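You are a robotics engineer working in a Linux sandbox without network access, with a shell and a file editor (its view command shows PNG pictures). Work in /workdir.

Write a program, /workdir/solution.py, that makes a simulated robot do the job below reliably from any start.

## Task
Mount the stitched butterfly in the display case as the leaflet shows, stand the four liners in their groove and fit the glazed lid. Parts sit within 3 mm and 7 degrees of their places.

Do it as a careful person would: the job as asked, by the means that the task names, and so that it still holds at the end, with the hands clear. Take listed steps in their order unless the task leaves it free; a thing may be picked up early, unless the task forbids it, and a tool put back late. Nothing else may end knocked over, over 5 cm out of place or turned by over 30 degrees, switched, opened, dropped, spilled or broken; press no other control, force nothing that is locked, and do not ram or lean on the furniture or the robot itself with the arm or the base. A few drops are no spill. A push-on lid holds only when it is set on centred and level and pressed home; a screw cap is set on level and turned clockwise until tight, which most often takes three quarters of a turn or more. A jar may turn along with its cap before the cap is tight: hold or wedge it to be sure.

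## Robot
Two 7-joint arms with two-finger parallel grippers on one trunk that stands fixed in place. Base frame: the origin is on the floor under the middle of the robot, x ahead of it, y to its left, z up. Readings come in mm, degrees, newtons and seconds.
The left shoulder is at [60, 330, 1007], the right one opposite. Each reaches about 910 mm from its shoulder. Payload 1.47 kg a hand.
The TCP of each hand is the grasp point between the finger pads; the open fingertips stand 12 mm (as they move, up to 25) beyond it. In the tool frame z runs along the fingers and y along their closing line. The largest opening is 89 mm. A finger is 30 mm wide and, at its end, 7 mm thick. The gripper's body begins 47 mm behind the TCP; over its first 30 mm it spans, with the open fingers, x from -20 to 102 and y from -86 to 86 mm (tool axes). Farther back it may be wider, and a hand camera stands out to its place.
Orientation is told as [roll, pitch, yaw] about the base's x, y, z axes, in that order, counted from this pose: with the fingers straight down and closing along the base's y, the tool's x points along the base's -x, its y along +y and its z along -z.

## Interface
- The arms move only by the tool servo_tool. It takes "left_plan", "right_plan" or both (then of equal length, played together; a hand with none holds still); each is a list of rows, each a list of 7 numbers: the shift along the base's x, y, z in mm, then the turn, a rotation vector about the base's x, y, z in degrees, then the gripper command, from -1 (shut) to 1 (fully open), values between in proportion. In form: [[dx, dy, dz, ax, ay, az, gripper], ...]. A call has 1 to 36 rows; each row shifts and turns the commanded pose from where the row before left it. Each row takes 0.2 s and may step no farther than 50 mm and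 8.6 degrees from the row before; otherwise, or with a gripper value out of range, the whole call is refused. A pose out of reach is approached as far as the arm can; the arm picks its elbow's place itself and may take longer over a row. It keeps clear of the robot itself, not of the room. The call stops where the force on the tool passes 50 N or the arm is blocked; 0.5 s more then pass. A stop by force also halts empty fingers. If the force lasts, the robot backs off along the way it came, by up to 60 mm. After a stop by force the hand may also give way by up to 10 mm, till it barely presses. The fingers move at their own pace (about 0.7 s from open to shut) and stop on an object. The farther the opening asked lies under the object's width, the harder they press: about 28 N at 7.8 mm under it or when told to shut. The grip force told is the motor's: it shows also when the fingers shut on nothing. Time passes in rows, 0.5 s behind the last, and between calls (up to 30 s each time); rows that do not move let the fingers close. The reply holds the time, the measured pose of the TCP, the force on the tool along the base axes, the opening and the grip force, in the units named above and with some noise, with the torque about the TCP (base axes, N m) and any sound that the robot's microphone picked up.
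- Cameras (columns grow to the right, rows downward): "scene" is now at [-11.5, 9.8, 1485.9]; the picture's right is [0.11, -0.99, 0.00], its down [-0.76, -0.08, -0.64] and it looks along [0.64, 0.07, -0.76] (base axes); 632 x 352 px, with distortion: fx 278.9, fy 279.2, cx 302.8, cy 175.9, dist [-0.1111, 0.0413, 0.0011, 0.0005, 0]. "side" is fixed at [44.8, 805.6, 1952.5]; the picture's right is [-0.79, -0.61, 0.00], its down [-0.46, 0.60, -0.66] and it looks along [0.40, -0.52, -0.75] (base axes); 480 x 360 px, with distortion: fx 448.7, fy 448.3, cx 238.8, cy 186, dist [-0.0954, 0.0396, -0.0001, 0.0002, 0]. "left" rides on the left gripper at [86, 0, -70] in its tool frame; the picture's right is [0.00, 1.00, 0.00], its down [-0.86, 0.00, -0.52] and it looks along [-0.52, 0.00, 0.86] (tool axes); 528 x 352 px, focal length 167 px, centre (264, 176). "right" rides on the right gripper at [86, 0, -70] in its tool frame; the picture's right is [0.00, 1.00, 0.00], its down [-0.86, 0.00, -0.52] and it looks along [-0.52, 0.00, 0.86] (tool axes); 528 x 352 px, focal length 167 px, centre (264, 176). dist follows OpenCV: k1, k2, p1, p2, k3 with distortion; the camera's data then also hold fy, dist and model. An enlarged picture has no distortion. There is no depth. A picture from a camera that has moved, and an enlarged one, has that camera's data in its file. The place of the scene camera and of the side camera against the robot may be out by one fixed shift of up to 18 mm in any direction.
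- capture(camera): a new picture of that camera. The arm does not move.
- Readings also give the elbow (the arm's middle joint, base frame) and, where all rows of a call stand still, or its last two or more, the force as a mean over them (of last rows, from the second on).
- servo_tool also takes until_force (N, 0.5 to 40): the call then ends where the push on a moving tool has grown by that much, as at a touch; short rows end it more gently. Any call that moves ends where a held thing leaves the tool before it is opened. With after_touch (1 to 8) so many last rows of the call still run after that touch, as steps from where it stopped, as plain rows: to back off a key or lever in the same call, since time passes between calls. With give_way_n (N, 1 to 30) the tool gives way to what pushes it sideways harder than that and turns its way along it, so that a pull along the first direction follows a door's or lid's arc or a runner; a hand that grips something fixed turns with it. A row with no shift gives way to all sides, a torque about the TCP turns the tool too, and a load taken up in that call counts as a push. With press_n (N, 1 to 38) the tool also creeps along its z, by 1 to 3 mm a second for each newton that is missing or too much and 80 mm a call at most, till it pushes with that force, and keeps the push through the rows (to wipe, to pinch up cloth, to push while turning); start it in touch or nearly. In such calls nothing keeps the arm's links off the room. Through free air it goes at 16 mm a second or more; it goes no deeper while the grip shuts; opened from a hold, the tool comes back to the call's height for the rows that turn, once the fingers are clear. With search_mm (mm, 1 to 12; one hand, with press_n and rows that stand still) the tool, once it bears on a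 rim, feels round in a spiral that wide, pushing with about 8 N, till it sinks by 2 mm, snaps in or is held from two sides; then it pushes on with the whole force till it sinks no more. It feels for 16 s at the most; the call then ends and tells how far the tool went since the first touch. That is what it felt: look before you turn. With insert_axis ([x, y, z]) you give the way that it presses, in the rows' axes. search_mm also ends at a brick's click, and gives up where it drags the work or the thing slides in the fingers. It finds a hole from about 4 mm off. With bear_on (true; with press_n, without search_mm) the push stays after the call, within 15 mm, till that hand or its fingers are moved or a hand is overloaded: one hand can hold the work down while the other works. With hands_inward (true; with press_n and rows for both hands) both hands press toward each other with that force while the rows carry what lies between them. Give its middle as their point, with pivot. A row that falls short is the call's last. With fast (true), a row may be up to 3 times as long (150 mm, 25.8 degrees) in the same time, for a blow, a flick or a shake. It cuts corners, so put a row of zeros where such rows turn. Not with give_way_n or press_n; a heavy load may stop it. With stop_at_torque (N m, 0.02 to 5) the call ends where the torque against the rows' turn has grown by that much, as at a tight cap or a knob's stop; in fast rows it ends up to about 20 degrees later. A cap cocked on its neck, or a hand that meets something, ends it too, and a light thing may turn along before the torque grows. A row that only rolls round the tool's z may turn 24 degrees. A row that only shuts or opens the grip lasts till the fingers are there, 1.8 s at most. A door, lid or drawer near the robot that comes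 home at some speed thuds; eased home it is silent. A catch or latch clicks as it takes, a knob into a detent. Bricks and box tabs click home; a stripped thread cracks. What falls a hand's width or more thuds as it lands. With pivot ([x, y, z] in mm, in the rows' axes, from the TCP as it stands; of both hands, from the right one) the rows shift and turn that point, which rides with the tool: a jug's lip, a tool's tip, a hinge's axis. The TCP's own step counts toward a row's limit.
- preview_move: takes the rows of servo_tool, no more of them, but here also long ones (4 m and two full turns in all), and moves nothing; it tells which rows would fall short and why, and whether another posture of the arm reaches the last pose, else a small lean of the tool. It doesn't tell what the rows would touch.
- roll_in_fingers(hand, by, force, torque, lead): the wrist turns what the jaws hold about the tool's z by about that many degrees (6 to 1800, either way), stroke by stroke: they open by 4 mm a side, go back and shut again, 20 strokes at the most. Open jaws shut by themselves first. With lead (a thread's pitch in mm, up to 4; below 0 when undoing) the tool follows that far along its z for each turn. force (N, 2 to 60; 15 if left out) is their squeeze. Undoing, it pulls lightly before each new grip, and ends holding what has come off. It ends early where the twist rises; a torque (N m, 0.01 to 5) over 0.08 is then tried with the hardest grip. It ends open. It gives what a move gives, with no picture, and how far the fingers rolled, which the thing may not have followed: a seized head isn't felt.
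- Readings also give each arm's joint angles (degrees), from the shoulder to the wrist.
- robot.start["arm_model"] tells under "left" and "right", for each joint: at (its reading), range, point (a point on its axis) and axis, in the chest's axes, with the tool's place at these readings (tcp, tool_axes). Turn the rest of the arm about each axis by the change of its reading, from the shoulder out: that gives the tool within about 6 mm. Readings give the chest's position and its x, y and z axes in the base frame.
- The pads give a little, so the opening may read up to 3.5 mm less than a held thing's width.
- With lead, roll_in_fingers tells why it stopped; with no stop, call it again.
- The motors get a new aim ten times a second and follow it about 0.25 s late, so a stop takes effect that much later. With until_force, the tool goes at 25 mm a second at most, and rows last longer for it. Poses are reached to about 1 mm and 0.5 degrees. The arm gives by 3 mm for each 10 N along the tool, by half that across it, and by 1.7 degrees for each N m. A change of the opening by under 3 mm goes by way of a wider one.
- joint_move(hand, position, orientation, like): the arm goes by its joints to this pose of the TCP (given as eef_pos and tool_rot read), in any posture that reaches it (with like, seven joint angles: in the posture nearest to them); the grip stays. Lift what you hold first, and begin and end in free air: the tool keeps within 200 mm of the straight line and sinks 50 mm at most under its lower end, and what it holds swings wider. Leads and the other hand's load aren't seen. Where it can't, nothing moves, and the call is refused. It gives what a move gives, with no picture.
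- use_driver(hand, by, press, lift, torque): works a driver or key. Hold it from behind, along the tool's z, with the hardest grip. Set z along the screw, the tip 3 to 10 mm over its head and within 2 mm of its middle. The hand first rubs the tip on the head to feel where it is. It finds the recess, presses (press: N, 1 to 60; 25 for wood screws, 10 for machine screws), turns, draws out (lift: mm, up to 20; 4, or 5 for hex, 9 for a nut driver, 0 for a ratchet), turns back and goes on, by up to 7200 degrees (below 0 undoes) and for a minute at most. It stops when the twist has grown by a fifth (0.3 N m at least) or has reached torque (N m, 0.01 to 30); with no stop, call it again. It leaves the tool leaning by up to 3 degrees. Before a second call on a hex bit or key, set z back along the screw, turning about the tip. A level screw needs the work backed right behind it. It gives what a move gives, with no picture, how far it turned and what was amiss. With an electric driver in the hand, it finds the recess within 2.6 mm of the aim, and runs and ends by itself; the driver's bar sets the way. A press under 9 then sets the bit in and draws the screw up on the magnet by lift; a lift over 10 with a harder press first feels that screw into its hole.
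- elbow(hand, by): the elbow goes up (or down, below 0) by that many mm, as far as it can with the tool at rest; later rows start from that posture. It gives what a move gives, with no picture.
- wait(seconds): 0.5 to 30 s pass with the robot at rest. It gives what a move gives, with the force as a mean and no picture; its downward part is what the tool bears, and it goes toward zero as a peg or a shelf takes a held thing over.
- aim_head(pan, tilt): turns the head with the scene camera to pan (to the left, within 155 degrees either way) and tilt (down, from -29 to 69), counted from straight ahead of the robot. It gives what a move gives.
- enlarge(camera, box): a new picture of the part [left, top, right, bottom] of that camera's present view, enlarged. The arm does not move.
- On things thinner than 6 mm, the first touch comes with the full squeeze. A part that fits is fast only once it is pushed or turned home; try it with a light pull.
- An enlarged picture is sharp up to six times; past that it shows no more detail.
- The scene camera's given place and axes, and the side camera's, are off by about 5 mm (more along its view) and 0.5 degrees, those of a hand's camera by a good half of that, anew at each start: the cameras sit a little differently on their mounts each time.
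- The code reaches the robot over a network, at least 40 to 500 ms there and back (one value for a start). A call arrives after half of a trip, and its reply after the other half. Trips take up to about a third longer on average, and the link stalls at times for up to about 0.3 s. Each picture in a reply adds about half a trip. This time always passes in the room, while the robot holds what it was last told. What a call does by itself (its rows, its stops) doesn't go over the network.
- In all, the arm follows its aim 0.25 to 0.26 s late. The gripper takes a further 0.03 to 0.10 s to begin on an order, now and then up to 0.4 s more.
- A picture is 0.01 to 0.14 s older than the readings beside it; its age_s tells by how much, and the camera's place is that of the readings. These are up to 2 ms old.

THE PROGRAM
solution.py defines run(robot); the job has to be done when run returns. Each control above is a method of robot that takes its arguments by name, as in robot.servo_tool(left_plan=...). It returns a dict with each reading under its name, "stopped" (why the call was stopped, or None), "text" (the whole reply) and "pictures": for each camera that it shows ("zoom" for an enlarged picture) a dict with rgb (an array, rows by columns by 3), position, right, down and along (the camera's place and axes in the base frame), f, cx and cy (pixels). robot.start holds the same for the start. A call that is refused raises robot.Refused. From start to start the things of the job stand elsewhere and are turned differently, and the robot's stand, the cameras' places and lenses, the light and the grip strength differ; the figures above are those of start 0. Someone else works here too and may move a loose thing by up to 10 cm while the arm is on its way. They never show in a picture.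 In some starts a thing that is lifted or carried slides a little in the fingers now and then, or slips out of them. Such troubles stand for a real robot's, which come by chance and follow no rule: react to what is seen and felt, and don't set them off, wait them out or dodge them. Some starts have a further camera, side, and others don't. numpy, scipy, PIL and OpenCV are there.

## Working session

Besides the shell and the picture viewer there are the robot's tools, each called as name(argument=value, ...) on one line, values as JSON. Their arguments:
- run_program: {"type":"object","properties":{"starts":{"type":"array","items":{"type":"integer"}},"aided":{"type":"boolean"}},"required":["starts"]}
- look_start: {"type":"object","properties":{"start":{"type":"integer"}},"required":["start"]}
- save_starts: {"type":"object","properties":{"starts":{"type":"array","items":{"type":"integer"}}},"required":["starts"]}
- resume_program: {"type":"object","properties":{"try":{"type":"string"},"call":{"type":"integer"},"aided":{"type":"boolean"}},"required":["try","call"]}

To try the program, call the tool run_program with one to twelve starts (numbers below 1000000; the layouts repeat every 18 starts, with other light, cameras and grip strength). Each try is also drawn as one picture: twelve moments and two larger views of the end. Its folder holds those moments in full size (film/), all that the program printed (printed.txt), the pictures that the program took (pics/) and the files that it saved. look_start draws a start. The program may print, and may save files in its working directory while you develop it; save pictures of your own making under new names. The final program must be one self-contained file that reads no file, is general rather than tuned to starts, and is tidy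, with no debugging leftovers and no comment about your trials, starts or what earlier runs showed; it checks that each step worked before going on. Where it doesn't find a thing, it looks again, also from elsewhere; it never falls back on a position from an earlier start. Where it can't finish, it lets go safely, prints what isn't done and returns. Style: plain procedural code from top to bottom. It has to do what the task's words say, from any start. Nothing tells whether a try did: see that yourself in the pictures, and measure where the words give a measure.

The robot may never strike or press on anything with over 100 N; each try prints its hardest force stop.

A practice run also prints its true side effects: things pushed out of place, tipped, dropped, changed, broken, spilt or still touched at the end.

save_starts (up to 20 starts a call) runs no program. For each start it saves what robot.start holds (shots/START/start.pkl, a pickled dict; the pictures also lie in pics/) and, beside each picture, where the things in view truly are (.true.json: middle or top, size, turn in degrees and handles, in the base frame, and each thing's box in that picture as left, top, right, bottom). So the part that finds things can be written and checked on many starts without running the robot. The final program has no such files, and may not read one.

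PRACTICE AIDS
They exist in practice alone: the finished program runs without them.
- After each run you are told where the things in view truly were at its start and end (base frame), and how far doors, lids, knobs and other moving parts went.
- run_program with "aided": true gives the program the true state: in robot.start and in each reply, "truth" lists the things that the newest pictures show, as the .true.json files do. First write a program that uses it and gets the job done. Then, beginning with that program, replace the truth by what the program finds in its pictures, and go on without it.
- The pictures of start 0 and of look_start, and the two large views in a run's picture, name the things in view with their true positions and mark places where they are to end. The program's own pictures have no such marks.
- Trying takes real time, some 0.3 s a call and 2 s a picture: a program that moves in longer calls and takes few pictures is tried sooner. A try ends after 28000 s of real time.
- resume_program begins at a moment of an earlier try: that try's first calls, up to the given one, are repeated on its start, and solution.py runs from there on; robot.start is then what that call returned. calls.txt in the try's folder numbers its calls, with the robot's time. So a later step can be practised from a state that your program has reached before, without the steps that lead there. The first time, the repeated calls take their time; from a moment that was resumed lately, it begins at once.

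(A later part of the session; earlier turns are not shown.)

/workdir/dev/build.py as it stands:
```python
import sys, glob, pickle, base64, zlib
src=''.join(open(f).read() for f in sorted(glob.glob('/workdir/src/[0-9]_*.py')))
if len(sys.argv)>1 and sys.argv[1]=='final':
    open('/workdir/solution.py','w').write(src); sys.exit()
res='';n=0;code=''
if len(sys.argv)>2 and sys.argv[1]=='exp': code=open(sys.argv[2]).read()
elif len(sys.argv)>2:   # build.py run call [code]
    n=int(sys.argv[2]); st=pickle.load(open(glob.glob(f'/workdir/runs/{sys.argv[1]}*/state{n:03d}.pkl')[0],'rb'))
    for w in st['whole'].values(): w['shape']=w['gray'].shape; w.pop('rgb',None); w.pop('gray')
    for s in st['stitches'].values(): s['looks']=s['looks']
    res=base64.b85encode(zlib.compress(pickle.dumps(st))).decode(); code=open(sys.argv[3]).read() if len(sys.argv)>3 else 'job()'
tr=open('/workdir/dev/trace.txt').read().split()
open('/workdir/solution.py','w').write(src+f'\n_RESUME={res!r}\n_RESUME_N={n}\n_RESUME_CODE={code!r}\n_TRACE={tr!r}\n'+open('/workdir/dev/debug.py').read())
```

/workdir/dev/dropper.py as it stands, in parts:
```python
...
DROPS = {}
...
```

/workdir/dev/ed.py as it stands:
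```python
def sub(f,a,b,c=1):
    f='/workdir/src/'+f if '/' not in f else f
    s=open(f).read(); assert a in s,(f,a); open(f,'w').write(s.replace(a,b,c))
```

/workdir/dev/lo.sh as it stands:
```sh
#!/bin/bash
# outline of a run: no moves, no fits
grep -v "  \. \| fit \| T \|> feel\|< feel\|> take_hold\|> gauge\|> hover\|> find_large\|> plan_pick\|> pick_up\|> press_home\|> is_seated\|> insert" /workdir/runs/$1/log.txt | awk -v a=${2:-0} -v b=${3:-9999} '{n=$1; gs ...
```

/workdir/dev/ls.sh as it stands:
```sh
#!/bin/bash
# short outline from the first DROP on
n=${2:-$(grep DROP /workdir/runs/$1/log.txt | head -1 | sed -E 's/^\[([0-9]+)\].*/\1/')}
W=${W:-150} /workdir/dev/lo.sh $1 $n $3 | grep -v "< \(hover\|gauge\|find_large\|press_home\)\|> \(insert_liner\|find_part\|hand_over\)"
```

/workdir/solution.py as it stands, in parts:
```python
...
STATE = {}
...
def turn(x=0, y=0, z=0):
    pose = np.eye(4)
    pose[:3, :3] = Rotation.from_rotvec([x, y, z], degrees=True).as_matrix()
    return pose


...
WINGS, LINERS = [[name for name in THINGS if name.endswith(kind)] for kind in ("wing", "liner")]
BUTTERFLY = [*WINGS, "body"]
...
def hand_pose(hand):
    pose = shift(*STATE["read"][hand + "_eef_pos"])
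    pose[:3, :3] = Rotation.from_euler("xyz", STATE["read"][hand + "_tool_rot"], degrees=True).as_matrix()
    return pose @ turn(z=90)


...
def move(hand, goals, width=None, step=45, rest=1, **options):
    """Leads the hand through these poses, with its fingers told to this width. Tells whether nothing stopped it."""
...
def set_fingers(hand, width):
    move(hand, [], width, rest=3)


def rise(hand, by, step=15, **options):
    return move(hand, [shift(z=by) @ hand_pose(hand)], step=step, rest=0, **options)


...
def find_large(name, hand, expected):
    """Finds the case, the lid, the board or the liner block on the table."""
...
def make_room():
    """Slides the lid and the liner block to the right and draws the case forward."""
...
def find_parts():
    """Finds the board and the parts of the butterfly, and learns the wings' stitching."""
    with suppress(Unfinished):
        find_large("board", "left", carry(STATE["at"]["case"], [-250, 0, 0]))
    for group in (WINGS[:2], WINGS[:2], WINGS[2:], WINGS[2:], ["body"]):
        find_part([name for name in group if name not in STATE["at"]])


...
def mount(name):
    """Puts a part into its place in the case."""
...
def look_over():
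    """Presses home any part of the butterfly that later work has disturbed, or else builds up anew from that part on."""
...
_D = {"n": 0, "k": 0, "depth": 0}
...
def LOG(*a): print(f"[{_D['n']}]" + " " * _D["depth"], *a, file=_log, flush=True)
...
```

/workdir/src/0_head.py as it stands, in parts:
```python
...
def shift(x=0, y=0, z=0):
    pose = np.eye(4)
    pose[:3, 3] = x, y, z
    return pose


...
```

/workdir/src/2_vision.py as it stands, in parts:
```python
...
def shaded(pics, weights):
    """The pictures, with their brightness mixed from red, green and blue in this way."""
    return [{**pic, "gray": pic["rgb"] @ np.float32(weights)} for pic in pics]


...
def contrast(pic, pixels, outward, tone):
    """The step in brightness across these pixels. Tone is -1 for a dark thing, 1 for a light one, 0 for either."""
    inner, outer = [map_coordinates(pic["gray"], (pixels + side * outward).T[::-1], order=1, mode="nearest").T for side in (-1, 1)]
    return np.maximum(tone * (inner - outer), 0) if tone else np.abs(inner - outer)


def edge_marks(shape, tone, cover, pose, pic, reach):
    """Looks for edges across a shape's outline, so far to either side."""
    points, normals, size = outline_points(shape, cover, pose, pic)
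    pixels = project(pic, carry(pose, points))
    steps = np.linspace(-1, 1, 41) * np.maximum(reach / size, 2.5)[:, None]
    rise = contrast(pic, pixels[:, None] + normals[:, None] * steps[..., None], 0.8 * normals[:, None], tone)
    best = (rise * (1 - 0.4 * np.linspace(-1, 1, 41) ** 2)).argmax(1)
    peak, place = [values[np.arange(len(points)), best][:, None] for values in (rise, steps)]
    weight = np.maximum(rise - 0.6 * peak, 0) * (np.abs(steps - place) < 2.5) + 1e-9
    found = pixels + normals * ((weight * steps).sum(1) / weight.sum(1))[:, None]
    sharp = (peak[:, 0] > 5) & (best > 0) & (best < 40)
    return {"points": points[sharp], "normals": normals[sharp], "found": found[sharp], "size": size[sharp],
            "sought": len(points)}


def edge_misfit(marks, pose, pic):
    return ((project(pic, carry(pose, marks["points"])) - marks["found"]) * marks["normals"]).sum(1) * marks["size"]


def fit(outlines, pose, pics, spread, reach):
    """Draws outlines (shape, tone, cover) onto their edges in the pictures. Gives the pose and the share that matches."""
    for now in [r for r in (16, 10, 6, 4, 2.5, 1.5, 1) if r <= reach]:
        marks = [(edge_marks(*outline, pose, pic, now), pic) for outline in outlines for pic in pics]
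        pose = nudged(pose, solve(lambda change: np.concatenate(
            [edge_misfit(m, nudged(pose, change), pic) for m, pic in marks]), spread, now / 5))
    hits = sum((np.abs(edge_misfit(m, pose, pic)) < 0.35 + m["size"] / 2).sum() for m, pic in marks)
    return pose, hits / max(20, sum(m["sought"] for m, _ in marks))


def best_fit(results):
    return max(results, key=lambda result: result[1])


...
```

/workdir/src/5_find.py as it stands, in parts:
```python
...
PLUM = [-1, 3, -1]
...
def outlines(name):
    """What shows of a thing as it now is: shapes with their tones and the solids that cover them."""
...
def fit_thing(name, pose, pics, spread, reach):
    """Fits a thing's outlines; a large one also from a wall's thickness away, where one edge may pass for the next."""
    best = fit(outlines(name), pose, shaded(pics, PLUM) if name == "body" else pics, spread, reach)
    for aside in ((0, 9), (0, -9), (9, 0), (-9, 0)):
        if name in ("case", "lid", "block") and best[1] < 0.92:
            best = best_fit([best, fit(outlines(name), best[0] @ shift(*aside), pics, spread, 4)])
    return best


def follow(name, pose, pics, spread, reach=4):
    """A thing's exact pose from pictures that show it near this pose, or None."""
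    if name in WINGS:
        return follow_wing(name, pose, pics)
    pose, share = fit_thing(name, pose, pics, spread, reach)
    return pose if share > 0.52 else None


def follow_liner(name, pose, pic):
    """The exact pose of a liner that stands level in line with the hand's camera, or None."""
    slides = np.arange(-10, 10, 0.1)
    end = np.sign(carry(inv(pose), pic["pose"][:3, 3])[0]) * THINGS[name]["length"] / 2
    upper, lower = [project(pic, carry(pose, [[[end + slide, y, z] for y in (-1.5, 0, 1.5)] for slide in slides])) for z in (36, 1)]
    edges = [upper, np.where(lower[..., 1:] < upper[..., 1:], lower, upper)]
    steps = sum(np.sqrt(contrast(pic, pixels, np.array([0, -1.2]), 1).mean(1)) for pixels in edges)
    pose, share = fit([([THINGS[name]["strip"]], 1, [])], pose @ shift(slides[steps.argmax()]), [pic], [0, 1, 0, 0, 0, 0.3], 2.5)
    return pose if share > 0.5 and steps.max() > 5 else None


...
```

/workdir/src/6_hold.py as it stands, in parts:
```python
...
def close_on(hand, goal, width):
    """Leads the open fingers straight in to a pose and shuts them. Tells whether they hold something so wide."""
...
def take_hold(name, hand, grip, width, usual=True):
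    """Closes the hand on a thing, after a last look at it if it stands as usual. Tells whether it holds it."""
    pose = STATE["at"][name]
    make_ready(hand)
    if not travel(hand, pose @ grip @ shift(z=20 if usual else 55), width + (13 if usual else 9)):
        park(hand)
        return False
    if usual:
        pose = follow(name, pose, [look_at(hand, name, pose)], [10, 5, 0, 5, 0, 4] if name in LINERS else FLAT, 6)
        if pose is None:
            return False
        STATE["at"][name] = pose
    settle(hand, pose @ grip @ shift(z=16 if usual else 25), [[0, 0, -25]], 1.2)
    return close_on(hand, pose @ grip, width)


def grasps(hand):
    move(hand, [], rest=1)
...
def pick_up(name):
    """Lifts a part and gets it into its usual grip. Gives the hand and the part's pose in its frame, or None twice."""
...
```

```bash
cd /workdir/dev; python3 - <<'E'
from ed import sub
sub('2_vision.py','''    return {"points": points[sharp], "normals": normals[sharp], "found": found[sharp], "size": size[sharp],
            "sought": len(points)}''','''    return {"points": points[sharp], "normals": normals[sharp], "found": found[sharp], "size": size[sharp], "sought": normals}''')
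sub('2_vision.py','''sum(m["sought"] for m, _ in marks))

''','''sum(len(m["sought"]) for m, _ in marks))


def support(outlines, pose, pics):
    """The share of the outlines that lies near an edge, taken of the lines that run across or down the pictures, whichever is less."""
    marks = [(edge_marks(*outline, pose, pic, 1), pic) for outline in outlines for pic in pics]
    hits = [m["normals"][np.abs(edge_misfit(m, pose, pic)) < 1 + m["size"] / 2] for m, pic in marks]
    met, sought = [np.bincount(np.abs(np.vstack(normals)).argmax(1), minlength=2) for normals in (hits, [m["sought"] for m, _ in marks])]
    return (met / np.maximum(sought, 5)).min()

''')
sub('5_find.py','''    best = fit(outlines(name), pose, shaded(pics, PLUM) if name == "body" else pics, spread, reach)
    for aside in ((0, 9), (0, -9), (9, 0), (-9, 0)):
        if name in ("case", "lid", "block") and best[1] < 0.92:
            best = best_fit([best, fit(outlines(name), best[0] @ shift(*aside), pics, spread, 4)])
    return best
''','''    pose, share = fit(outlines(name), pose, shaded(pics, PLUM) if name == "body" else pics, spread, reach)
    if name not in ("case", "lid", "block") or share > 0.92:
        return pose, share
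    others = [fit(outlines(name), pose @ shift(*aside), pics, spread, 4) for aside in ((0, 9), (0, -9), (9, 0), (-9, 0))]
    return max([(pose, share)] + others, key=lambda result: result[1] + support(outlines(name), result[0], pics))
''')
sub('5_find.py','''    return pose if share > 0.52 else None''','''    return pose if share > 0.52 or (name == "case" and support(outlines(name), pose, pics) > 0.65) else None''')
sub('5_find.py','''    steps = sum(np.sqrt(contrast(pic, pixels, np.array([0, -1.2]), 1).mean(1)) for pixels in edges)
''','''    steps = sum(np.prod([contrast(pic, pixels, np.array([0, -span]), 1).mean(1) for span in (1.2, 4)], 0) ** 0.25 for pixels in edges)
''')
sub('5_find.py','steps.max() > 5 else','steps.max() > 6 else')
E
python3 - <<'E'
import glob,re
for f in sorted(glob.glob('/workdir/runs/02[1346]_*/log.txt')):
    t=open(f).read().split('\n'); name=''
    for i,l in enumerate(t):
        m=re.search(r'> insert (.*?) (left|right) ',l)
        if m: name=m[1]
        if 'search_mm' in l:
            g=lambda l:re.search(r'\((-?\d+\.\d),(-?\d+\.\d),(-?\d+\.\d)\|',l).groups()
            a,b,c=[[float(x) for x in g(t[j])] for j in (i-2,i-1,i)] if all('|' in t[j] for j in (i-2,i-1,i)) else [[0]*3]*3
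            print(f.split('/')[3][4:],l[:6],name[:11],'sink',[round(y-x,1) for x,y in zip(a,b)],'T' if 'TOUCH' in t[i-1] else '-','search',[round(y-x,1) for x,y in zip(b,c)],re.sub(r'.*J \[[^]]*\]','',l)[:75].replace('stops so far:',''),t[i+1][-12:])
E
```

```text
start108 [136]  left hind w sink [0.6, -1.3, -3.2] - search [-3.7, 1.6, -6.3]  stopped in row 5 (left hand): it sank and bears again, or is held from two insert True 
start108 [198]  right fore  sink [1.9, -1.3, -2.5] - search [-3.5, 2.0, -6.4]  stopped in row 5 (left hand): it sank and bears again, or is held from two insert True 
start120 [121]  left hind w sink [0.0, -1.3, -4.1] T search [1.8, 0.8, -5.6]  insert True 
start120 [142]  right hind  sink [2.1, -1.6, -3.0] - search [-0.6, 1.9, -6.5]  stopped in row 5 (left hand): it sank and bears again, or is held from two insert True 
start120 [189]  right fore  sink [0.7, -1.2, -3.5] - search [-2.8, 1.9, -6.4]  stopped in row 5 (left hand): it sank and bears again, or is held from two insert True 
start120 [215]  body sink [0.8, -0.5, -3.4] - search [-2.1, -0.1, -6.3]  stopped in row 5 (left hand): it sank and bears again, or is held from two insert True 
start122 [120]  left hind w sink [1.1, -0.7, -3.3] - search [-3.3, 1.8, -6.2]  stopped in row 5 (left hand): it sank and bears again, or is held from two insert True 
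start122 [160]  left fore w sink [2.4, -0.6, -2.3] T search [1.8, 1.4, -6.2]  insert True 
start124 [132]  right hind  sink [0.4, -0.4, -4.3] T search [2.2, 0.5, -5.8]  insert True 
start124 [193]  body sink [0.1, -1.9, -4.2] - search [-2.4, 0.3, -5.1]  stopped in row 5 (left hand): it sank and bears again, or is held from two insert True 
start22 [238]  right hind  sink [2.6, -1.3, -3.6] T search [-0.3, 0.0, -5.7]  stopped in row 5 (left hand): it sank and bears again, or is held from two insert True 
start22 [267]  left fore w sink [1.8, -1.3, -2.3] - search [-2.8, 1.4, -6.1]  stopped in row 5 (left hand): it sank and bears again, or is held from two insert True 
start28 [214]  left fore w sink [1.3, -0.3, -2.8] T search [-0.1, -2.2, -6.0]  stopped in row 5 (left hand): it sank and bears again, or is held from two insert True 
start29 [184]  left fore w sink [0.2, -1.1, -2.6] T search [1.3, -0.4, -5.9]  insert True 
start29 [310]  body sink [0.5, -0.9, -4.0] - search [-0.8, -0.9, -5.3]  stopped in row 5 (left hand): it sank and bears again, or is held from two insert True 
start201 [222]  left fore w sink [2.5, -0.9, -3.9] T search [2.1, 0.3, -6.0]  insert True 
start201 [324]  body sink [0.1, -0.7, -3.0] - search [0.2, 0.2, -5.5]  stopped in row 5 (left hand): it sank and bears again, or is held from two insert True 
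start205 [212]  left fore w sink [1.9, -1.1, -3.5] - search [-2.7, 2.3, -6.0]  stopped in row 5 (left hand): it sank and bears again, or is held from two insert True 
start205 [293]  right fore  sink [1.1, -0.5, -2.7] - search [-1.9, 1.2, -6.7]  stopped in row 5 (left hand): it sank and bears again, or is held from two insert True 
start205 [397]  body sink [1.1, -0.8, -2.6] - search [-3.5, -0.9, -9.8]  stopped in row 5 (left hand): it sank and bears again, or is held from two insert True 
start205 [507]  body sink [0.7, -1.5, -3.4] - search [0.0, 0.8, -6.4]  insert True 
start213 [221]  left fore w sink [0.6, -0.1, -2.3] T search [0.1, -0.3, -6.2]  stopped in row 5 (left hand): it sank and bears again, or is held from two insert True 
start213 [287]  right fore  sink [1.9, 2.3, -3.4] - search [-2.6, -1.6, -6.6]  stopped in row 5 (right hand): it sank and bears again, or is held from tw insert True 
start303 [230]  body sink [1.4, -1.8, -2.3] - search [-4.4, 0.5, -6.9]  stopped in row 5 (left hand): it sank and bears again, or is held from two insert True 
start304 [182]  left fore w sink [2.5, -1.9, -2.9] - search [-2.0, 1.5, -7.3]  stopped in row 5 (left hand): it sank and bears again, or is held from two insert True 
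start305 [176]  left fore w sink [2.1, -2.0, -3.2] - search [-3.0, 1.8, -6.0]  stopped in row 5 (left hand): it sank and bears again, or is held from two insert True 
start306 [151]  right hind  sink [1.4, -1.3, -2.7] - search [-1.2, 1.1, -7.1]  stopped in row 5 (left hand): it sank and bears again, or is held from two insert True 
start306 [296]  body sink [0.5, -0.6, -3.3] - search [-1.7, 1.3, -6.1]  stopped in row 5 (left hand): it sank and bears again, or is held from two insert True 
start307 [126]  left hind w sink [0.7, -0.3, -3.6] T search [0.8, -0.4, -6.4]  insert True 
start307 [177]  left fore w sink [1.2, -0.2, -2.8] T search [-1.4, 0.5, -6.2]  insert True 
start307 [200]  right fore  sink [3.4, -2.2, -2.2] - search [-2.5, 2.2, -7.1]  stopped in row 5 (left hand): it sank and bears again, or is held from two insert True 
start307 [230]  body sink [0.8, -0.3, -3.4] - search [0.4, 1.4, -4.1]   1, the hardest at 50 N stopped in row 5 (left hand): the for insert True 
start309 [219]  body sink [1.2, -0.6, -4.0] - search [-1.5, 1.4, -6.5]  stopped in row 5 (left hand): it sank and bears again, or is held from two insert True 
start311 [165]  left fore w sink [0.4, 0.2, -3.6] T search [0.6, -0.5, -5.9]  insert True 
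start311 [218]  body sink [-0.1, -1.1, -3.3] - search [-3.0, 0.7, -5.4]  stopped in row 5 (left hand): it sank and bears again, or is held from two insert True 
```

```bash
cd /workdir/dev; python3 - <<'E'
from ed import sub
sub('6_hold.py','''    return close_on(hand, pose @ grip, width)


def grasps''','''    return close_on(hand, pose @ grip @ shift(z=-2 if STATE["tried"].get(name) else 0), width)


def grasps''')
s=open('dropper.py').read()
open('e9.py','w').write(s+'''
_D["cap"] = 1100
try:
    make_room()
    rng = np.random.default_rng(int(abs(STATE["home"]["case"][0, 3] * 71)))
    if STATE["home"]["case"][0, 3] < 660:
        for n in LINERS: mount(n)
        fr = [0.8, 0.88, 0.96] if rng.random() < .5 else [0.92, 0.84, 0.7]
        _h2 = hover
        def hover(name, hand, held, spot):
            if fr: DROPS["lid"] = fr.pop(0)
            return _h2(name, hand, held, spot)
        mount("lid")
    else:
        find_parts()
        for n in BUTTERFLY: mount(n)
        n = WINGS[2 + int(rng.random() < .5)]
        hand, held = pick_up(n)
        if held is not None:
            move(hand, [shift(*rng.uniform(-12, 12, 2), 8) @ hand_pose(hand) @ turn(z=rng.uniform(-25, 25))], step=10)
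            set_fingers(hand, 50); rise(hand, 60)
        LOG("DROP", n)
        look_over()
        find_large("case", "left", STATE["place"][:3, 3])
except Unfinished as e: LOG("UNFINISHED", e); print("UNFINISHED", e)
''')
E
python3 build.py exp e9.py; python3 -m py_compile ../solution.py
```

```text
(no output)
```

run_program(starts=[6,7,9,12,2,4,10,13], aided=true)

```text
start 6: the program ran to its end; ended at 494 s after 256 calls; force stops 0; side effects: none; picture: runs/027_start6/film.png
truly, at the start (base frame, mm): display case middle [637.0, 65.0, 756.0], turned -90.0 degrees; hind wing middle [432.0, 220.0, 755.0], turned -86.0 degrees; fore wing middle [614.0, 254.0, 753.0], turned 91.0 degrees; hind wing middle [422.0, 351.0, 755.0], turned -86.0 degrees; fore wing middle [514.0, 344.0, 759.0], turned -86.0 degrees; butterfly body middle [430.0, 286.0, 763.0], turned -86.0 degrees; long liner middle [527.0, 39.0, 763.0], turned -90.0 degrees; long liner middle [491.0, 39.0, 763.0], turned -90.0 degrees; short liner middle [455.0, 39.0, 763.0], turned -90.0 degrees; short liner middle [419.0, 39.0, 763.0], turned -90.0 degrees; glazed lid middle [490.0, -260.0, 754.0], turned -41.0 degrees; wing board middle [473.0, 289.0, 747.0], turned -86.0 degrees; liner block middle [473.0, 39.0, 747.0], turned -90.0 degrees; embroidery hoop middle [704.0, 338.0, 744.0], turned -20.0 degrees; lint roller middle [660.0, 560.0, 766.0], turned -85.0 degrees; sponge middle [750.0, 510.0, 756.0]
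truly, at the end (base frame, mm): display case middle [576.0, 30.0, 756.0], turned -88.0 degrees; hind wing middle [432.0, 220.0, 755.0], turned -86.0 degrees; fore wing middle [614.0, 254.0, 753.0], turned 91.0 degrees; hind wing middle [422.0, 351.0, 755.0], turned -86.0 degrees; fore wing middle [514.0, 344.0, 759.0], turned -86.0 degrees; butterfly body middle [430.0, 286.0, 763.0], turned -86.0 degrees; long liner middle [643.0, 32.0, 763.0], turned -88.0 degrees; long liner middle [510.0, 28.0, 763.0], turned -88.0 degrees; short liner middle [574.0, 112.0, 763.0], turned 2.0 degrees; short liner middle [580.0, -52.0, 763.0], turned 2.0 degrees; glazed lid middle [575.0, 30.0, 786.0], turned -88.0 degrees; wing board middle [473.0, 289.0, 747.0], turned -86.0 degrees; embroidery hoop middle [704.0, 338.0, 744.0], turned -20.0 degrees; lint roller middle [660.0, 560.0, 766.0], turned -85.0 degrees; sponge middle [750.0, 510.0, 756.0]; butterfly leaflet middle [830.0, 65.0, 873.0], turned -90.0 degrees
truly, parts that move: teal iron dial turns from 0 (shut) to 270 (open) degrees: 0 at the start, 0 to 0 on the way, 0 at the end
UNFINISHED the case isn't to be seen
calls 256 real 843 sim 493.0 mounted 4

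start 7: the program ran to its end; ended at 663 s after 370 calls; force stops 0; side effects: none; picture: runs/027_start7/film.png
truly, at the start (base frame, mm): display case middle [631.0, 4.0, 756.0], turned -94.0 degrees; hind wing middle [441.0, 174.0, 755.0], turned -81.0 degrees; fore wing middle [619.0, 234.0, 753.0], turned -148.0 degrees; hind wing middle [421.0, 304.0, 755.0], turned -81.0 degrees; fore wing middle [515.0, 304.0, 759.0], turned -81.0 degrees; butterfly body middle [435.0, 240.0, 763.0], turned -81.0 degrees; long liner middle [512.0, 15.0, 763.0], turned -90.0 degrees; long liner middle [476.0, 15.0, 763.0], turned -90.0 degrees; short liner middle [440.0, 15.0, 763.0], turned -90.0 degrees; short liner middle [404.0, 15.0, 763.0], turned -90.0 degrees; glazed lid middle [507.0, -248.0, 754.0], turned 104.0 degrees; liner block middle [458.0, 15.0, 747.0], turned -90.0 degrees; wing board middle [477.0, 246.0, 747.0], turned -81.0 degrees; butterfly leaflet middle [830.0, 15.0, 873.0], turned -90.0 degrees; embroidery hoop middle [704.0, 288.0, 744.0], turned -20.0 degrees
truly, at the end (base frame, mm): display case middle [591.0, -7.0, 756.0], turned -95.0 degrees; hind wing middle [441.0, 174.0, 755.0], turned -81.0 degrees; fore wing middle [619.0, 234.0, 753.0], turned -148.0 degrees; hind wing middle [421.0, 304.0, 755.0], turned -81.0 degrees; fore wing middle [515.0, 304.0, 759.0], turned -81.0 degrees; butterfly body middle [435.0, 240.0, 763.0], turned -81.0 degrees; long liner middle [658.0, -13.0, 763.0], turned 85.0 degrees; long liner middle [525.0, -1.0, 763.0], turned -95.0 degrees; short liner middle [599.0, 74.0, 763.0], turned 175.0 degrees; short liner middle [585.0, -89.0, 763.0], turned -5.0 degrees; glazed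 lid middle [592.0, -7.0, 786.0], turned 85.0 degrees; liner block middle [457.0, -226.0, 747.0], turned -90.0 degrees; wing board middle [477.0, 246.0, 747.0], turned -81.0 degrees; butterfly leaflet middle [830.0, 15.0, 873.0], turned -90.0 degrees; embroidery hoop middle [704.0, 288.0, 744.0], turned -20.0 degrees; lint roller middle [660.0, 510.0, 766.0], turned -85.0 degrees
calls 370 real 1236 sim 661.0 mounted 5

start 9: the program ran to its end; ended at 410 s after 248 calls; force stops 0; side effects: none; picture: runs/027_start9/film.png
truly, at the start (base frame, mm): display case middle [625.0, -63.0, 756.0], turned -88.0 degrees; hind wing middle [449.0, 141.0, 755.0], turned -91.0 degrees; fore wing middle [612.0, 134.0, 753.0], turned 3.0 degrees; hind wing middle [452.0, 273.0, 755.0], turned -91.0 degrees; fore wing middle [544.0, 256.0, 759.0], turned -91.0 degrees; butterfly body middle [454.0, 207.0, 763.0], turned -91.0 degrees; long liner middle [510.0, -35.0, 763.0], turned -89.0 degrees; long liner middle [474.0, -36.0, 763.0], turned -89.0 degrees; short liner middle [438.0, -36.0, 763.0], turned -89.0 degrees; short liner middle [402.0, -37.0, 763.0], turned -89.0 degrees; glazed lid middle [467.0, -296.0, 754.0], turned -93.0 degrees; wing board middle [497.0, 206.0, 747.0], turned -91.0 degrees; liner block middle [456.0, -36.0, 747.0], turned -89.0 degrees; embroidery hoop middle [704.0, 238.0, 744.0], turned -20.0 degrees; linen square middle [793.0, -473.0, 753.0]; wool pressing mat middle [790.0, -470.0, 746.0], turned -90.0 degrees
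truly, at the end (base frame, mm): display case middle [570.0, -73.0, 756.0], turned -86.0 degrees; hind wing middle [449.0, 141.0, 755.0], turned -91.0 degrees; fore wing middle [612.0, 134.0, 753.0], turned 3.0 degrees; hind wing middle [452.0, 273.0, 755.0], turned -91.0 degrees; fore wing middle [544.0, 256.0, 759.0], turned -91.0 degrees; butterfly body middle [454.0, 207.0, 763.0], turned -91.0 degrees; long liner middle [636.0, -68.0, 763.0], turned -86.0 degrees; long liner middle [503.0, -77.0, 763.0], turned -86.0 degrees; short liner middle [565.0, 9.0, 763.0], turned 4.0 degrees; short liner middle [576.0, -153.0, 763.0], turned 4.0 degrees; glazed lid middle [564.0, -89.0, 795.0], turned -89.0 degrees; butterfly leaflet middle [830.0, -35.0, 873.0], turned -90.0 degrees; liner block middle [455.0, -290.0, 747.0], turned -89.0 degrees; embroidery hoop middle [704.0, 238.0, 744.0], turned -20.0 degrees; wing board middle [497.0, 206.0, 747.0], turned -91.0 degrees; teal iron middle [1046.0, -148.0, 824.0], turned 82.0 degrees
UNFINISHED the case isn't to be seen
calls 248 real 750 sim 410.2 mounted 4

start 12: the program ran to its end; ended at 605 s after 286 calls; force stops 0; side effects: none; picture: runs/027_start12/film.png
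truly, at the start (base frame, mm): display case middle [637.0, -35.0, 756.0], turned -90.0 degrees; hind wing middle [436.0, 135.0, 755.0], turned -91.0 degrees; fore wing middle [619.0, 128.0, 753.0], turned 163.0 degrees; hind wing middle [438.0, 267.0, 755.0], turned -91.0 degrees; fore wing middle [530.0, 251.0, 759.0], turned -91.0 degrees; butterfly body middle [441.0, 201.0, 763.0], turned -91.0 degrees; long liner middle [508.0, -32.0, 763.0], turned -95.0 degrees; long liner middle [472.0, -29.0, 763.0], turned -95.0 degrees; short liner middle [436.0, -26.0, 763.0], turned -95.0 degrees; short liner middle [401.0, -23.0, 763.0], turned -95.0 degrees; glazed lid middle [472.0, -268.0, 754.0], turned -157.0 degrees; wing board middle [484.0, 200.0, 747.0], turned -91.0 degrees; liner block middle [454.0, -28.0, 747.0], turned -95.0 degrees; embroidery hoop middle [704.0, 238.0, 744.0], turned -20.0 degrees; lint roller middle [660.0, 460.0, 766.0], turned -85.0 degrees
truly, at the end (base frame, mm): display case middle [590.0, -45.0, 756.0], turned -87.0 degrees; hind wing middle [436.0, 135.0, 755.0], turned -91.0 degrees; fore wing middle [619.0, 128.0, 753.0], turned 163.0 degrees; hind wing middle [438.0, 267.0, 755.0], turned -91.0 degrees; fore wing middle [530.0, 251.0, 759.0], turned -91.0 degrees; butterfly body middle [441.0, 201.0, 763.0], turned -91.0 degrees; long liner middle [657.0, -42.0, 763.0], turned -87.0 degrees; long liner middle [524.0, -48.0, 763.0], turned -87.0 degrees; short liner middle [588.0, 37.0, 763.0], turned 3.0 degrees; short liner middle [594.0, -127.0, 763.0], turned 3.0 degrees; glazed lid middle [585.0, -58.0, 795.0], turned -90.0 degrees; linen square middle [793.0, -473.0, 753.0]; wool pressing mat middle [790.0,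 -470.0, 746.0], turned -90.0 degrees; purple iron rest middle [1045.0, -480.0, 746.0], turned -90.0 degrees; rubber stamp middle [910.0, -720.0, 779.0], turned -90.0 degrees; teal iron middle [1046.0, -148.0, 824.0], turned 82.0 degrees
UNFINISHED the case isn't to be seen
calls 286 real 1055 sim 604.3 mounted 4

start 2: the program ran to its end; ended at 974 s after 606 calls; force stops 0; side effects: none; picture: runs/027_start2/film.png
truly, at the start (base frame, mm): display case middle [676.0, -83.0, 756.0], turned -91.0 degrees; hind wing middle [662.0, 185.0, 750.0], turned 25.0 degrees; fore wing middle [563.0, 115.0, 759.0], turned -92.0 degrees; hind wing middle [475.0, 235.0, 755.0], turned -92.0 degrees; fore wing middle [566.0, 217.0, 759.0], turned -92.0 degrees; butterfly body middle [657.0, 99.0, 757.0], turned 146.0 degrees; long liner middle [562.0, -85.0, 763.0], turned -90.0 degrees; long liner middle [526.0, -85.0, 763.0], turned -90.0 degrees; short liner middle [490.0, -85.0, 763.0], turned -90.0 degrees; short liner middle [454.0, -85.0, 763.0], turned -90.0 degrees; glazed lid middle [576.0, -390.0, 754.0], turned -93.0 degrees; wing board middle [519.0, 167.0, 747.0], turned -92.0 degrees; liner block middle [508.0, -85.0, 747.0], turned -90.0 degrees; embroidery hoop middle [754.0, 188.0, 744.0], turned -20.0 degrees; lint roller middle [710.0, 410.0, 766.0], turned -85.0 degrees
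truly, at the end (base frame, mm): display case middle [552.0, -98.0, 756.0], turned -91.0 degrees; hind wing middle [532.0, -73.0, 755.0], turned -91.0 degrees; fore wing middle [575.0, -61.0, 759.0], turned -91.0 degrees; hind wing middle [532.0, -122.0, 755.0], turned -91.0 degrees; fore wing middle [575.0, -134.0, 759.0], turned -91.0 degrees; butterfly body middle [549.0, -97.0, 763.0], turned -92.0 degrees; long liner middle [560.0, -309.0, 763.0], turned -89.0 degrees; long liner middle [524.0, -310.0, 763.0], turned -89.0 degrees; short liner middle [488.0, -311.0, 763.0], turned -90.0 degrees; short liner middle [452.0, -310.0, 763.0], turned -90.0 degrees; glazed lid middle [527.0, -537.0, 754.0], turned -93.0 degrees; liner block middle [506.0, -310.0, 747.0], turned -89.0 degrees; wing board middle [519.0, 167.0, 747.0], turned -92.0 degrees; butterfly leaflet middle [880.0, -85.0, 873.0], turned -90.0 degrees; embroidery hoop middle [754.0, 188.0, 744.0], turned -20.0 degrees
calls 606 real 1837 sim 973.6 mounted 5

start 4: the program ran to its end; ended at 990 s after 549 calls; force stops 0; side effects: none; picture: runs/027_start4/film.png
truly, at the start (base frame, mm): display case middle [672.0, -53.0, 756.0], turned -88.0 degrees; hind wing middle [491.0, 133.0, 755.0], turned -95.0 degrees; fore wing middle [656.0, 137.0, 753.0], turned 168.0 degrees; hind wing middle [503.0, 265.0, 755.0], turned -95.0 degrees; fore wing middle [593.0, 242.0, 759.0], turned -95.0 degrees; butterfly body middle [500.0, 199.0, 763.0], turned -95.0 degrees; long liner middle [562.0, -35.0, 763.0], turned -90.0 degrees; long liner middle [526.0, -35.0, 763.0], turned -90.0 degrees; short liner middle [490.0, -35.0, 763.0], turned -90.0 degrees; short liner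 middle [454.0, -35.0, 763.0], turned -90.0 degrees; glazed lid middle [562.0, -374.0, 754.0], turned -97.0 degrees; wing board middle [543.0, 195.0, 747.0], turned -95.0 degrees; liner block middle [508.0, -35.0, 747.0], turned -90.0 degrees; butterfly leaflet middle [880.0, -35.0, 873.0], turned -90.0 degrees; linen square middle [843.0, -473.0, 753.0]; wool pressing mat middle [840.0, -470.0, 746.0], turned -90.0 degrees
truly, at the end (base frame, mm): display case middle [575.0, -67.0, 756.0], turned -90.0 degrees; hind wing middle [555.0, -43.0, 755.0], turned -91.0 degrees; fore wing middle [598.0, -31.0, 759.0], turned -91.0 degrees; hind wing middle [555.0, -92.0, 755.0], turned -90.0 degrees; fore wing middle [598.0, -104.0, 759.0], turned -89.0 degrees; butterfly body middle [571.0, -67.0, 763.0], turned -90.0 degrees; long liner middle [559.0, -278.0, 763.0], turned -90.0 degrees; long liner middle [523.0, -278.0, 763.0], turned -90.0 degrees; short liner middle [487.0, -279.0, 763.0], turned -91.0 degrees; short liner middle [451.0, -278.0, 763.0], turned -90.0 degrees; glazed lid middle [511.0, -511.0, 754.0], turned -98.0 degrees; liner block middle [505.0, -279.0, 747.0], turned -90.0 degrees; wing board middle [543.0, 195.0, 747.0], turned -95.0 degrees; butterfly leaflet middle [880.0, -35.0, 873.0], turned -90.0 degrees; embroidery hoop middle [754.0, 238.0, 744.0], turned -20.0 degrees
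calls 549 real 1712 sim 989.0 mounted 5

start 10: the program ran to its end; ended at 959 s after 588 calls; force stops 0; side effects: none; picture: runs/027_start10/film.png
truly, at the start (base frame, mm): display case middle [672.0, 67.0, 756.0], turned -91.0 degrees; hind wing middle [483.0, 244.0, 755.0], turned -96.0 degrees; fore wing middle [576.0, 250.0, 759.0], turned -96.0 degrees; hind wing middle [496.0, 376.0, 755.0], turned -96.0 degrees; fore wing middle [586.0, 352.0, 759.0], turned -96.0 degrees; butterfly body middle [667.0, 278.0, 757.0], turned -174.0 degrees; long liner middle [562.0, 65.0, 763.0], turned -90.0 degrees; long liner middle [526.0, 65.0, 763.0], turned -90.0 degrees; short liner middle [490.0, 65.0, 763.0], turned -90.0 degrees; short liner middle [454.0, 65.0, 763.0], turned -90.0 degrees; glazed lid middle [547.0, -166.0, 754.0], turned 99.0 degrees; wing board middle [536.0, 306.0, 747.0], turned -96.0 degrees; liner block middle [508.0, 65.0, 747.0], turned -90.0 degrees; embroidery hoop middle [754.0, 338.0, 744.0], turned -20.0 degrees; lint roller middle [710.0, 560.0, 766.0], turned -85.0 degrees
truly, at the end (base frame, mm): display case middle [556.0, 53.0, 756.0], turned -91.0 degrees; hind wing middle [537.0, 78.0, 755.0], turned -91.0 degrees; fore wing middle [580.0, 89.0, 759.0], turned -91.0 degrees; hind wing middle [536.0, 28.0, 755.0], turned -91.0 degrees; fore wing middle [579.0, 16.0, 759.0], turned -90.0 degrees; butterfly body middle [553.0, 53.0, 763.0], turned -90.0 degrees; long liner middle [562.0, -157.0, 763.0], turned -89.0 degrees; long liner middle [526.0, -158.0, 763.0], turned -89.0 degrees; short liner middle [490.0, -160.0, 763.0], turned -90.0 degrees; short liner middle [454.0, -159.0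, 763.0], turned -90.0 degrees; glazed lid middle [535.0, -391.0, 754.0], turned 99.0 degrees; liner block middle [508.0, -159.0, 747.0], turned -89.0 degrees; wing board middle [536.0, 307.0, 747.0], turned -96.0 degrees; butterfly leaflet middle [880.0, 65.0, 873.0], turned -90.0 degrees; embroidery hoop middle [754.0, 338.0, 744.0], turned -20.0 degrees
calls 588 real 1741 sim 958.7 mounted 5

start 13: the program ran to its end; ended at 1086 s after 595 calls; force stops 0; side effects: none; picture: runs/027_start13/film.png
truly, at the start (base frame, mm): display case middle [783.0, -65.0, 756.0], turned -90.0 degrees; hind wing middle [602.0, 104.0, 755.0], turned -80.0 degrees; fore wing middle [690.0, 135.0, 759.0], turned -80.0 degrees; hind wing middle [580.0, 234.0, 755.0], turned -80.0 degrees; fore wing middle [673.0, 236.0, 759.0], turned -80.0 degrees; butterfly body middle [576.0, 40.0, 757.0], turned 69.0 degrees; long liner middle [662.0, -85.0, 763.0], turned -90.0 degrees; long liner middle [626.0, -85.0, 763.0], turned -90.0 degrees; short liner middle [590.0, -85.0, 763.0], turned -90.0 degrees; short liner middle [554.0, -85.0, 763.0], turned -90.0 degrees; glazed lid middle [647.0, -336.0, 754.0], turned 77.0 degrees; liner block middle [608.0, -85.0, 747.0], turned -90.0 degrees
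truly, at the end (base frame, mm): display case middle [595.0, -101.0, 756.0], turned -90.0 degrees; hind wing middle [575.0, -76.0, 755.0], turned -90.0 degrees; fore wing middle [618.0, -64.0, 759.0], turned -90.0 degrees; hind wing middle [575.0, -125.0, 755.0], turned -90.0 degrees; fore wing middle [618.0, -137.0, 759.0], turned -90.0 degrees; butterfly body middle [592.0, -101.0, 763.0], turned -90.0 degrees; long liner middle [662.0, -308.0, 763.0], turned -89.0 degrees; long liner middle [626.0, -308.0, 763.0], turned -89.0 degrees; short liner middle [590.0, -310.0, 763.0], turned -90.0 degrees; short liner middle [554.0, -309.0, 763.0], turned -90.0 degrees; glazed lid middle [614.0, -542.0, 754.0], turned 77.0 degrees; liner block middle [608.0, -309.0, 747.0], turned -89.0 degrees; wing board middle [636.0, 177.0, 747.0], turned -80.0 degrees
truly, parts that move: top drawer unit drawer slides from 0 (shut) to 455 (open) mm: 0 at the start, 0 to 0 on the way, 0 at the end
calls 595 real 2031 sim 1085.0 mounted 5
```

```bash
cd /workdir/dev; for s in 7 12 6; do echo == $s; W=170 ./ls.sh 027_start$s | head -44; done; for s in 2 4 10 13; do echo == $s;  W=130 ./ls.sh 027_start$s | grep -v "is_seated True\|take_hold True\|recognise_wing\|insert True" | head -30; done
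```

```text
== 7
[274] DROP lid 0.8
[274] < insert False 
[275] > set_down lid right (75.5,0.2,-42.0|-90.0,0.0)
[280] > find_loose_lid
[286] < find_loose_lid (564.9,-81.8,774.4|-106.9,9.7) 
[286] < plan_pick [right,[[(0.0,-75.5,41.8|90.0,0.0),9]]] 
[290] < take_hold True 
[293] < pick_up [right,(75.5,-0.3,-42.2|-90.0,0.0)] 
[296] DROP lid 0.88
[296] < insert False 
[297] > set_down lid right (75.5,-0.3,-42.2|-90.0,0.0)
[302] > find_loose_lid
[308] < find_loose_lid (581.1,-35.8,780.0|-100.2,6.2) 
[308] < plan_pick [right,[[(0.0,-75.5,41.8|90.0,0.0),9]]] 
[313] < take_hold True 
[316] < pick_up [right,(75.5,-0.3,-42.2|-90.0,0.0)] 
[319] DROP lid 0.96
[319] < insert False 
[320] > set_down lid right (75.5,-0.3,-42.2|-90.0,0.0)
[331] > find_loose_lid
[339] < find_loose_lid (584.1,-25.3,780.7|-98.7,4.8) 
[339] < plan_pick [right,[[(0.0,-75.5,41.8|90.0,0.0),9]]] 
[344] < take_hold True 
[347] < pick_up [right,(75.5,-0.3,-41.6|-90.0,0.0)] 
[354] < insert True 
[370] < is_seated True [-0.41 0.67 0. 0. 0. -0.12]
== 12
[214] DROP lid 0.8
[214] < insert False 
[215] > set_down lid right (75.5,0.2,-42.5|-90.0,0.0)
[220] > find_loose_lid
[226] < find_loose_lid (579.4,-114.8,775.7|-96.4,9.5) 
[226] < plan_pick [right,[[(0.0,-75.5,41.8|90.0,0.0),9]]] 
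[231] < take_hold True 
[234] < pick_up [right,(75.5,-0.4,-42.2|-90.0,0.0)] 
[237] DROP lid 0.88
[237] < insert False 
[238] > set_down lid right (75.5,-0.4,-42.2|-90.0,0.0)
[243] > find_loose_lid
[250] < find_loose_lid (582.1,-71.2,779.7|-92.4,8.1) 
[250] < plan_pick [right,[[(0.0,-75.5,41.8|90.0,0.0),9]]] 
[256] < take_hold True 
[259] < pick_up [right,(75.5,-0.5,-42.0|-90.0,0.0)] 
[262] DROP lid 0.96
[262] < insert False 
[263] > set_down lid right (75.5,-0.5,-42.0|-90.0,0.0)
[286] UNFINISHED the case isn't to be seen
== 6
[208] DROP lid 0.8
[208] < insert False 
[209] > set_down lid right (75.5,0.7,-42.0|-90.0,0.0)
[214] > find_loose_lid
[220] < find_loose_lid (555.1,-51.1,774.7|-82.7,10.1) 
[220] < plan_pick [right,[[(0.0,-75.5,41.8|90.0,0.0),9]]] 
[226] < take_hold True 
[229] < pick_up [right,(75.5,0.1,-42.0|-90.0,0.0)] 
[232] DROP lid 0.88
[232] < insert False 
[233] > set_down lid right (75.5,0.1,-42.0|-90.0,0.0)
[256] UNFINISHED the case isn't to be seen
== 2
[244] DROP left fore wing
[244] > look_over
[256] < is_seated False [ 0.01 -0.03 0. 0. 0. -0. ]
[268] < is_seated False [ 0.06 -0.55 0. 0. 0. 0.07]
[283] < is_seated False [-0.04 0.01 0. 0. 0. 0.01]
[295] < is_seated False [ 0.4 -0.5 0. 0. 0. -0.02]
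[295] > take_out body
[297] > identify_body (548.4,-96.5,739.9|-5.0,0.0) pic
[301] < identify_body [body,(546.8,-94.7,744.7|-93.8,0.0)] 
[301] < plan_pick [left,[[(0.0,-16.1,51.3|0.0,0.0),9.20],[(0.0,-0.0,-8.7|0.0,180.0),8],[(0.0,0.0,48.3|0.0,0.0),10]]] 
[321] < hand_over (-0.0,-0.1,-8.3|0.0,180.0) 
[333] < hand_over (0.0,-0.1,-48.0|0.0,0.0) 
[335] < pick_up [left,(0.0,-0.1,-48.0|0.0,0.0)] 
[335] > set_down body left (0.0,-0.1,-48.0|0.0,0.0)
[341] > take_out right fore wing
[352] < plan_pick [left,[[(1.9,0.6,43.2|-45.0,0.0),36.84],[(0.0,-0.0,-9.8|0.0,180.0),12],[(-0.2,-2.7,44.7|-48.0,0.0),37.50]]] 
[373] < hand_over (0.0,-0.1,-9.8|0.0,180.0) 
[386] < hand_over (-1.9,2.0,-45.0|48.0,0.0) 
[388] < pick_up [left,(-1.9,2.0,-45.0|48.0,0.0)] 
[388] > set_down right fore wing left (-1.9,2.0,-45.0|48.0,0.0)
[394] > take_out left fore wing
[407] < plan_pick [right,[[(-41.5,3.4,22.5|-135.0,90.0),7.00],[(0.2,-2.7,44.7|-132.0,0.0),37.50]]] 
[430] < hand_over (-1.9,-1.8,-45.3|132.0,0.0) 
[432] < pick_up [left,(-1.9,-1.8,-45.3|132.0,0.0)] 
[432] > set_down left fore wing left (-1.9,-1.8,-45.3|132.0,0.0)
[438] > mount left fore wing
[451] < plan_pick [left,[[(0.2,-2.7,44.7|48.0,0.0),37.50]]] 
[459] < pick_up [left,(1.9,1.8,-45.0|-48.0,0.0)] 
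[477] > mount right fore wing
[487] < plan_pick [left,[[(-0.2,-2.7,44.7|-48.0,0.0),37.50]]] 
== 4
[249] DROP right fore wing
[249] > look_over
[265] < is_seated False [-11.47 -10.13 11.23 -32.92 10.03 16.28]
[275] < is_seated False [-11.69 -10.07 11.43 -32.95 10.09 16.25]
[294] < is_seated False [-11.56 -9.91 11.14 -32.87 10.38 14.26]
[304] < is_seated False [-11.7 -9.92 11.32 -32.9 10.32 14.15]
[304] > take_out body
[306] > identify_body (570.0,-64.8,740.0|-180.0,0.0) pic
[310] < identify_body [body,(570.4,-64.6,746.7|-89.0,0.0)] 
[310] < plan_pick [left,[[(0.0,-16.1,47.3|0.0,0.0),9.20],[(0.0,-0.0,-8.7|0.0,180.0),8],[(0.0,0.0,48.3|0.0,0.0),10]]] 
[329] < hand_over (-0.0,-1.2,-9.1|0.0,180.0) 
[342] < hand_over (0.0,-0.6,-48.6|0.0,0.0) 
[344] < pick_up [left,(0.0,-0.6,-48.6|0.0,0.0)] 
[344] > set_down body left (0.0,-0.6,-48.6|0.0,0.0)
[350] > take_out right fore wing
[362] < plan_pick [left,[[(-7.0,-8.4,45.4|-45.0,30.0),36.84],[(0.0,-0.0,-9.8|0.0,180.0),12],[(-0.2,-2.7,44.7|-48.0,0.0),37.50]]] 
[365] < take_hold False 
[365] < pick_up [None,None] 
[377] < plan_pick [right,[[(6.8,-12.1,28.0|30.0,45.0),66.29],[(0.0,-0.0,-9.8|0.0,180.0),12],[(-0.2,-2.7,44.7|132.0,0.0),37.50]]] 
[401] < hand_over (-0.0,0.3,-10.5|0.0,180.0) 
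[413] < hand_over (1.9,-1.9,-44.8|-132.0,0.0) 
[415] < pick_up [right,(1.9,-1.9,-44.8|-132.0,0.0)] 
[415] > set_down right fore wing right (1.9,-1.9,-44.8|-132.0,0.0)
[421] > mount right fore wing
[436] < plan_pick [left,[[(3.5,-7.8,20.4|28.1,53.4),66.58],[(0.0,-0.0,-9.8|0.0,180.0),12],[(-0.2,-2.7,44.7|-48.0,0.0),37.50]]] 
[458] < hand_over (0.0,0.4,-10.4|0.0,180.0) 
[472] < hand_over (-1.9,2.3,-45.5|48.0,0.0) 
[474] < pick_up [left,(-1.9,2.3,-45.5|48.0,0.0)] 
[490] > mount body
[492] > identify_body (499.9,198.1,740.0|-5.0,0.0) pic
== 10
[267] DROP left fore wing
[267] > look_over
[279] < is_seated False [0.02 0. 0. 0. 0. 0. ]
[291] < is_seated False [-0.37 -0.05 0. 0. 0. -0.01]
[306] < is_seated False [-0. 0.01 0. 0. 0. -0. ]
[318] < is_seated False [-0.07 0.21 0. 0. 0. 0.01]
[318] > take_out body
[320] > identify_body (554.4,52.9,740.0|-5.0,0.0) pic
[324] < identify_body [body,(552.7,54.4,746.4|-90.3,0.0)] 
[324] < plan_pick [left,[[(0.0,-16.1,47.3|0.0,0.0),9.20],[(0.0,-0.0,-8.7|0.0,180.0),8],[(0.0,0.0,48.3|0.0,0.0),10]]] 
[343] < hand_over (-0.0,-0.1,-8.0|0.0,180.0) 
[355] < hand_over (0.0,0.0,-48.5|0.0,0.0) 
[357] < pick_up [left,(0.0,0.0,-48.5|0.0,0.0)] 
[357] > set_down body left (0.0,0.0,-48.5|0.0,0.0)
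[363] > take_out right fore wing
[374] < plan_pick [left,[[(-0.2,-2.7,44.7|-48.0,0.0),37.50]]] 
[381] < pick_up [left,(-1.9,1.9,-45.3|48.0,0.0)] 
[381] > set_down right fore wing left (-1.9,1.9,-45.3|48.0,0.0)
[387] > take_out left fore wing
[399] < plan_pick [left,[[(-4.9,-7.3,18.0|-31.6,61.4),66.71],[(0.0,-0.0,-9.8|0.0,180.0),12],[(0.2,-2.7,44.7|-132.0,0.0),37.50]]] 
[419] < hand_over (0.0,-0.0,-10.2|0.0,180.0) 
[431] < hand_over (-1.9,-1.7,-44.2|132.0,0.0) 
[433] < pick_up [left,(-1.9,-1.7,-44.2|132.0,0.0)] 
[433] > set_down left fore wing left (-1.9,-1.7,-44.2|132.0,0.0)
[439] > mount left fore wing
[449] < plan_pick [right,[[(41.6,-13.1,22.5|30.0,90.0),7.00],[(0.2,-2.7,44.7|48.0,0.0),37.50]]] 
[470] < hand_over (1.9,2.1,-44.1|-48.0,0.0) 
[472] < pick_up [left,(1.9,2.1,-44.1|-48.0,0.0)] 
[496] > mount right fore wing
[506] < plan_pick [left,[[(-0.2,-2.7,44.7|-48.0,0.0),37.50]]] 
== 13
[239] DROP left fore wing
[239] > look_over
[252] < is_seated False [ 16.09 -6.79 10.34 -34.8 -12.07 11.59]
[265] < is_seated False [ 15.97 -6.65 10.34 -34.84 -12.1 11.66]
[281] < is_seated False [ 16.53 -6.18 9.96 -36.56 -10.4 14.31]
[294] < is_seated False [ 16.35 -6.05 9.87 -36.59 -10.33 14.42]
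[294] > take_out body
[296] > identify_body (585.0,-95.3,739.9|-180.0,0.0) pic
[300] < identify_body [body,(588.7,-95.5,745.9|-89.0,0.0)] 
[300] < plan_pick [left,[[(0.0,-19.1,47.3|0.0,0.0),9.20],[(0.0,-0.0,-8.7|0.0,180.0),8],[(0.0,0.0,48.3|0.0,0.0),10]]] 
[320] < hand_over (-0.0,-0.6,-8.3|0.0,180.0) 
[332] < hand_over (0.0,0.7,-48.9|0.0,0.0) 
[334] < pick_up [left,(0.0,0.7,-48.9|0.0,0.0)] 
[334] > set_down body left (0.0,0.7,-48.9|0.0,0.0)
[340] > take_out right fore wing
[350] < plan_pick [right,[[(-0.2,-2.7,44.7|-48.0,0.0),37.50]]] 
[359] < pick_up [right,(-1.9,2.7,-44.3|48.0,0.0)] 
[359] > set_down right fore wing right (-1.9,2.7,-44.3|48.0,0.0)
[365] > take_out left fore wing
[380] < plan_pick [left,[[(-5.4,-5.7,20.1|-38.6,61.6),66.11],[(0.0,-0.0,-9.8|0.0,180.0),12],[(0.2,-2.7,44.7|-132.0,0.0),37.50]]] 
[399] < hand_over (0.0,0.4,-9.9|0.0,180.0) 
[411] < hand_over (-1.9,-2.0,-44.3|132.0,0.0) 
[413] < pick_up [left,(-1.9,-2.0,-44.3|132.0,0.0)] 
[413] > set_down left fore wing left (-1.9,-2.0,-44.3|132.0,0.0)
[419] > mount left fore wing
[430] < plan_pick [left,[[(0.2,-2.7,44.7|48.0,0.0),37.50]]] 
[437] < pick_up [left,(1.9,1.6,-45.3|-48.0,0.0)] 
[457] > mount right fore wing
[467] < plan_pick [left,[[(-0.2,-2.7,44.7|-48.0,0.0),37.50]]] 
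[474] < pick_up [left,(-1.9,1.0,-44.6|48.0,0.0)] 
```

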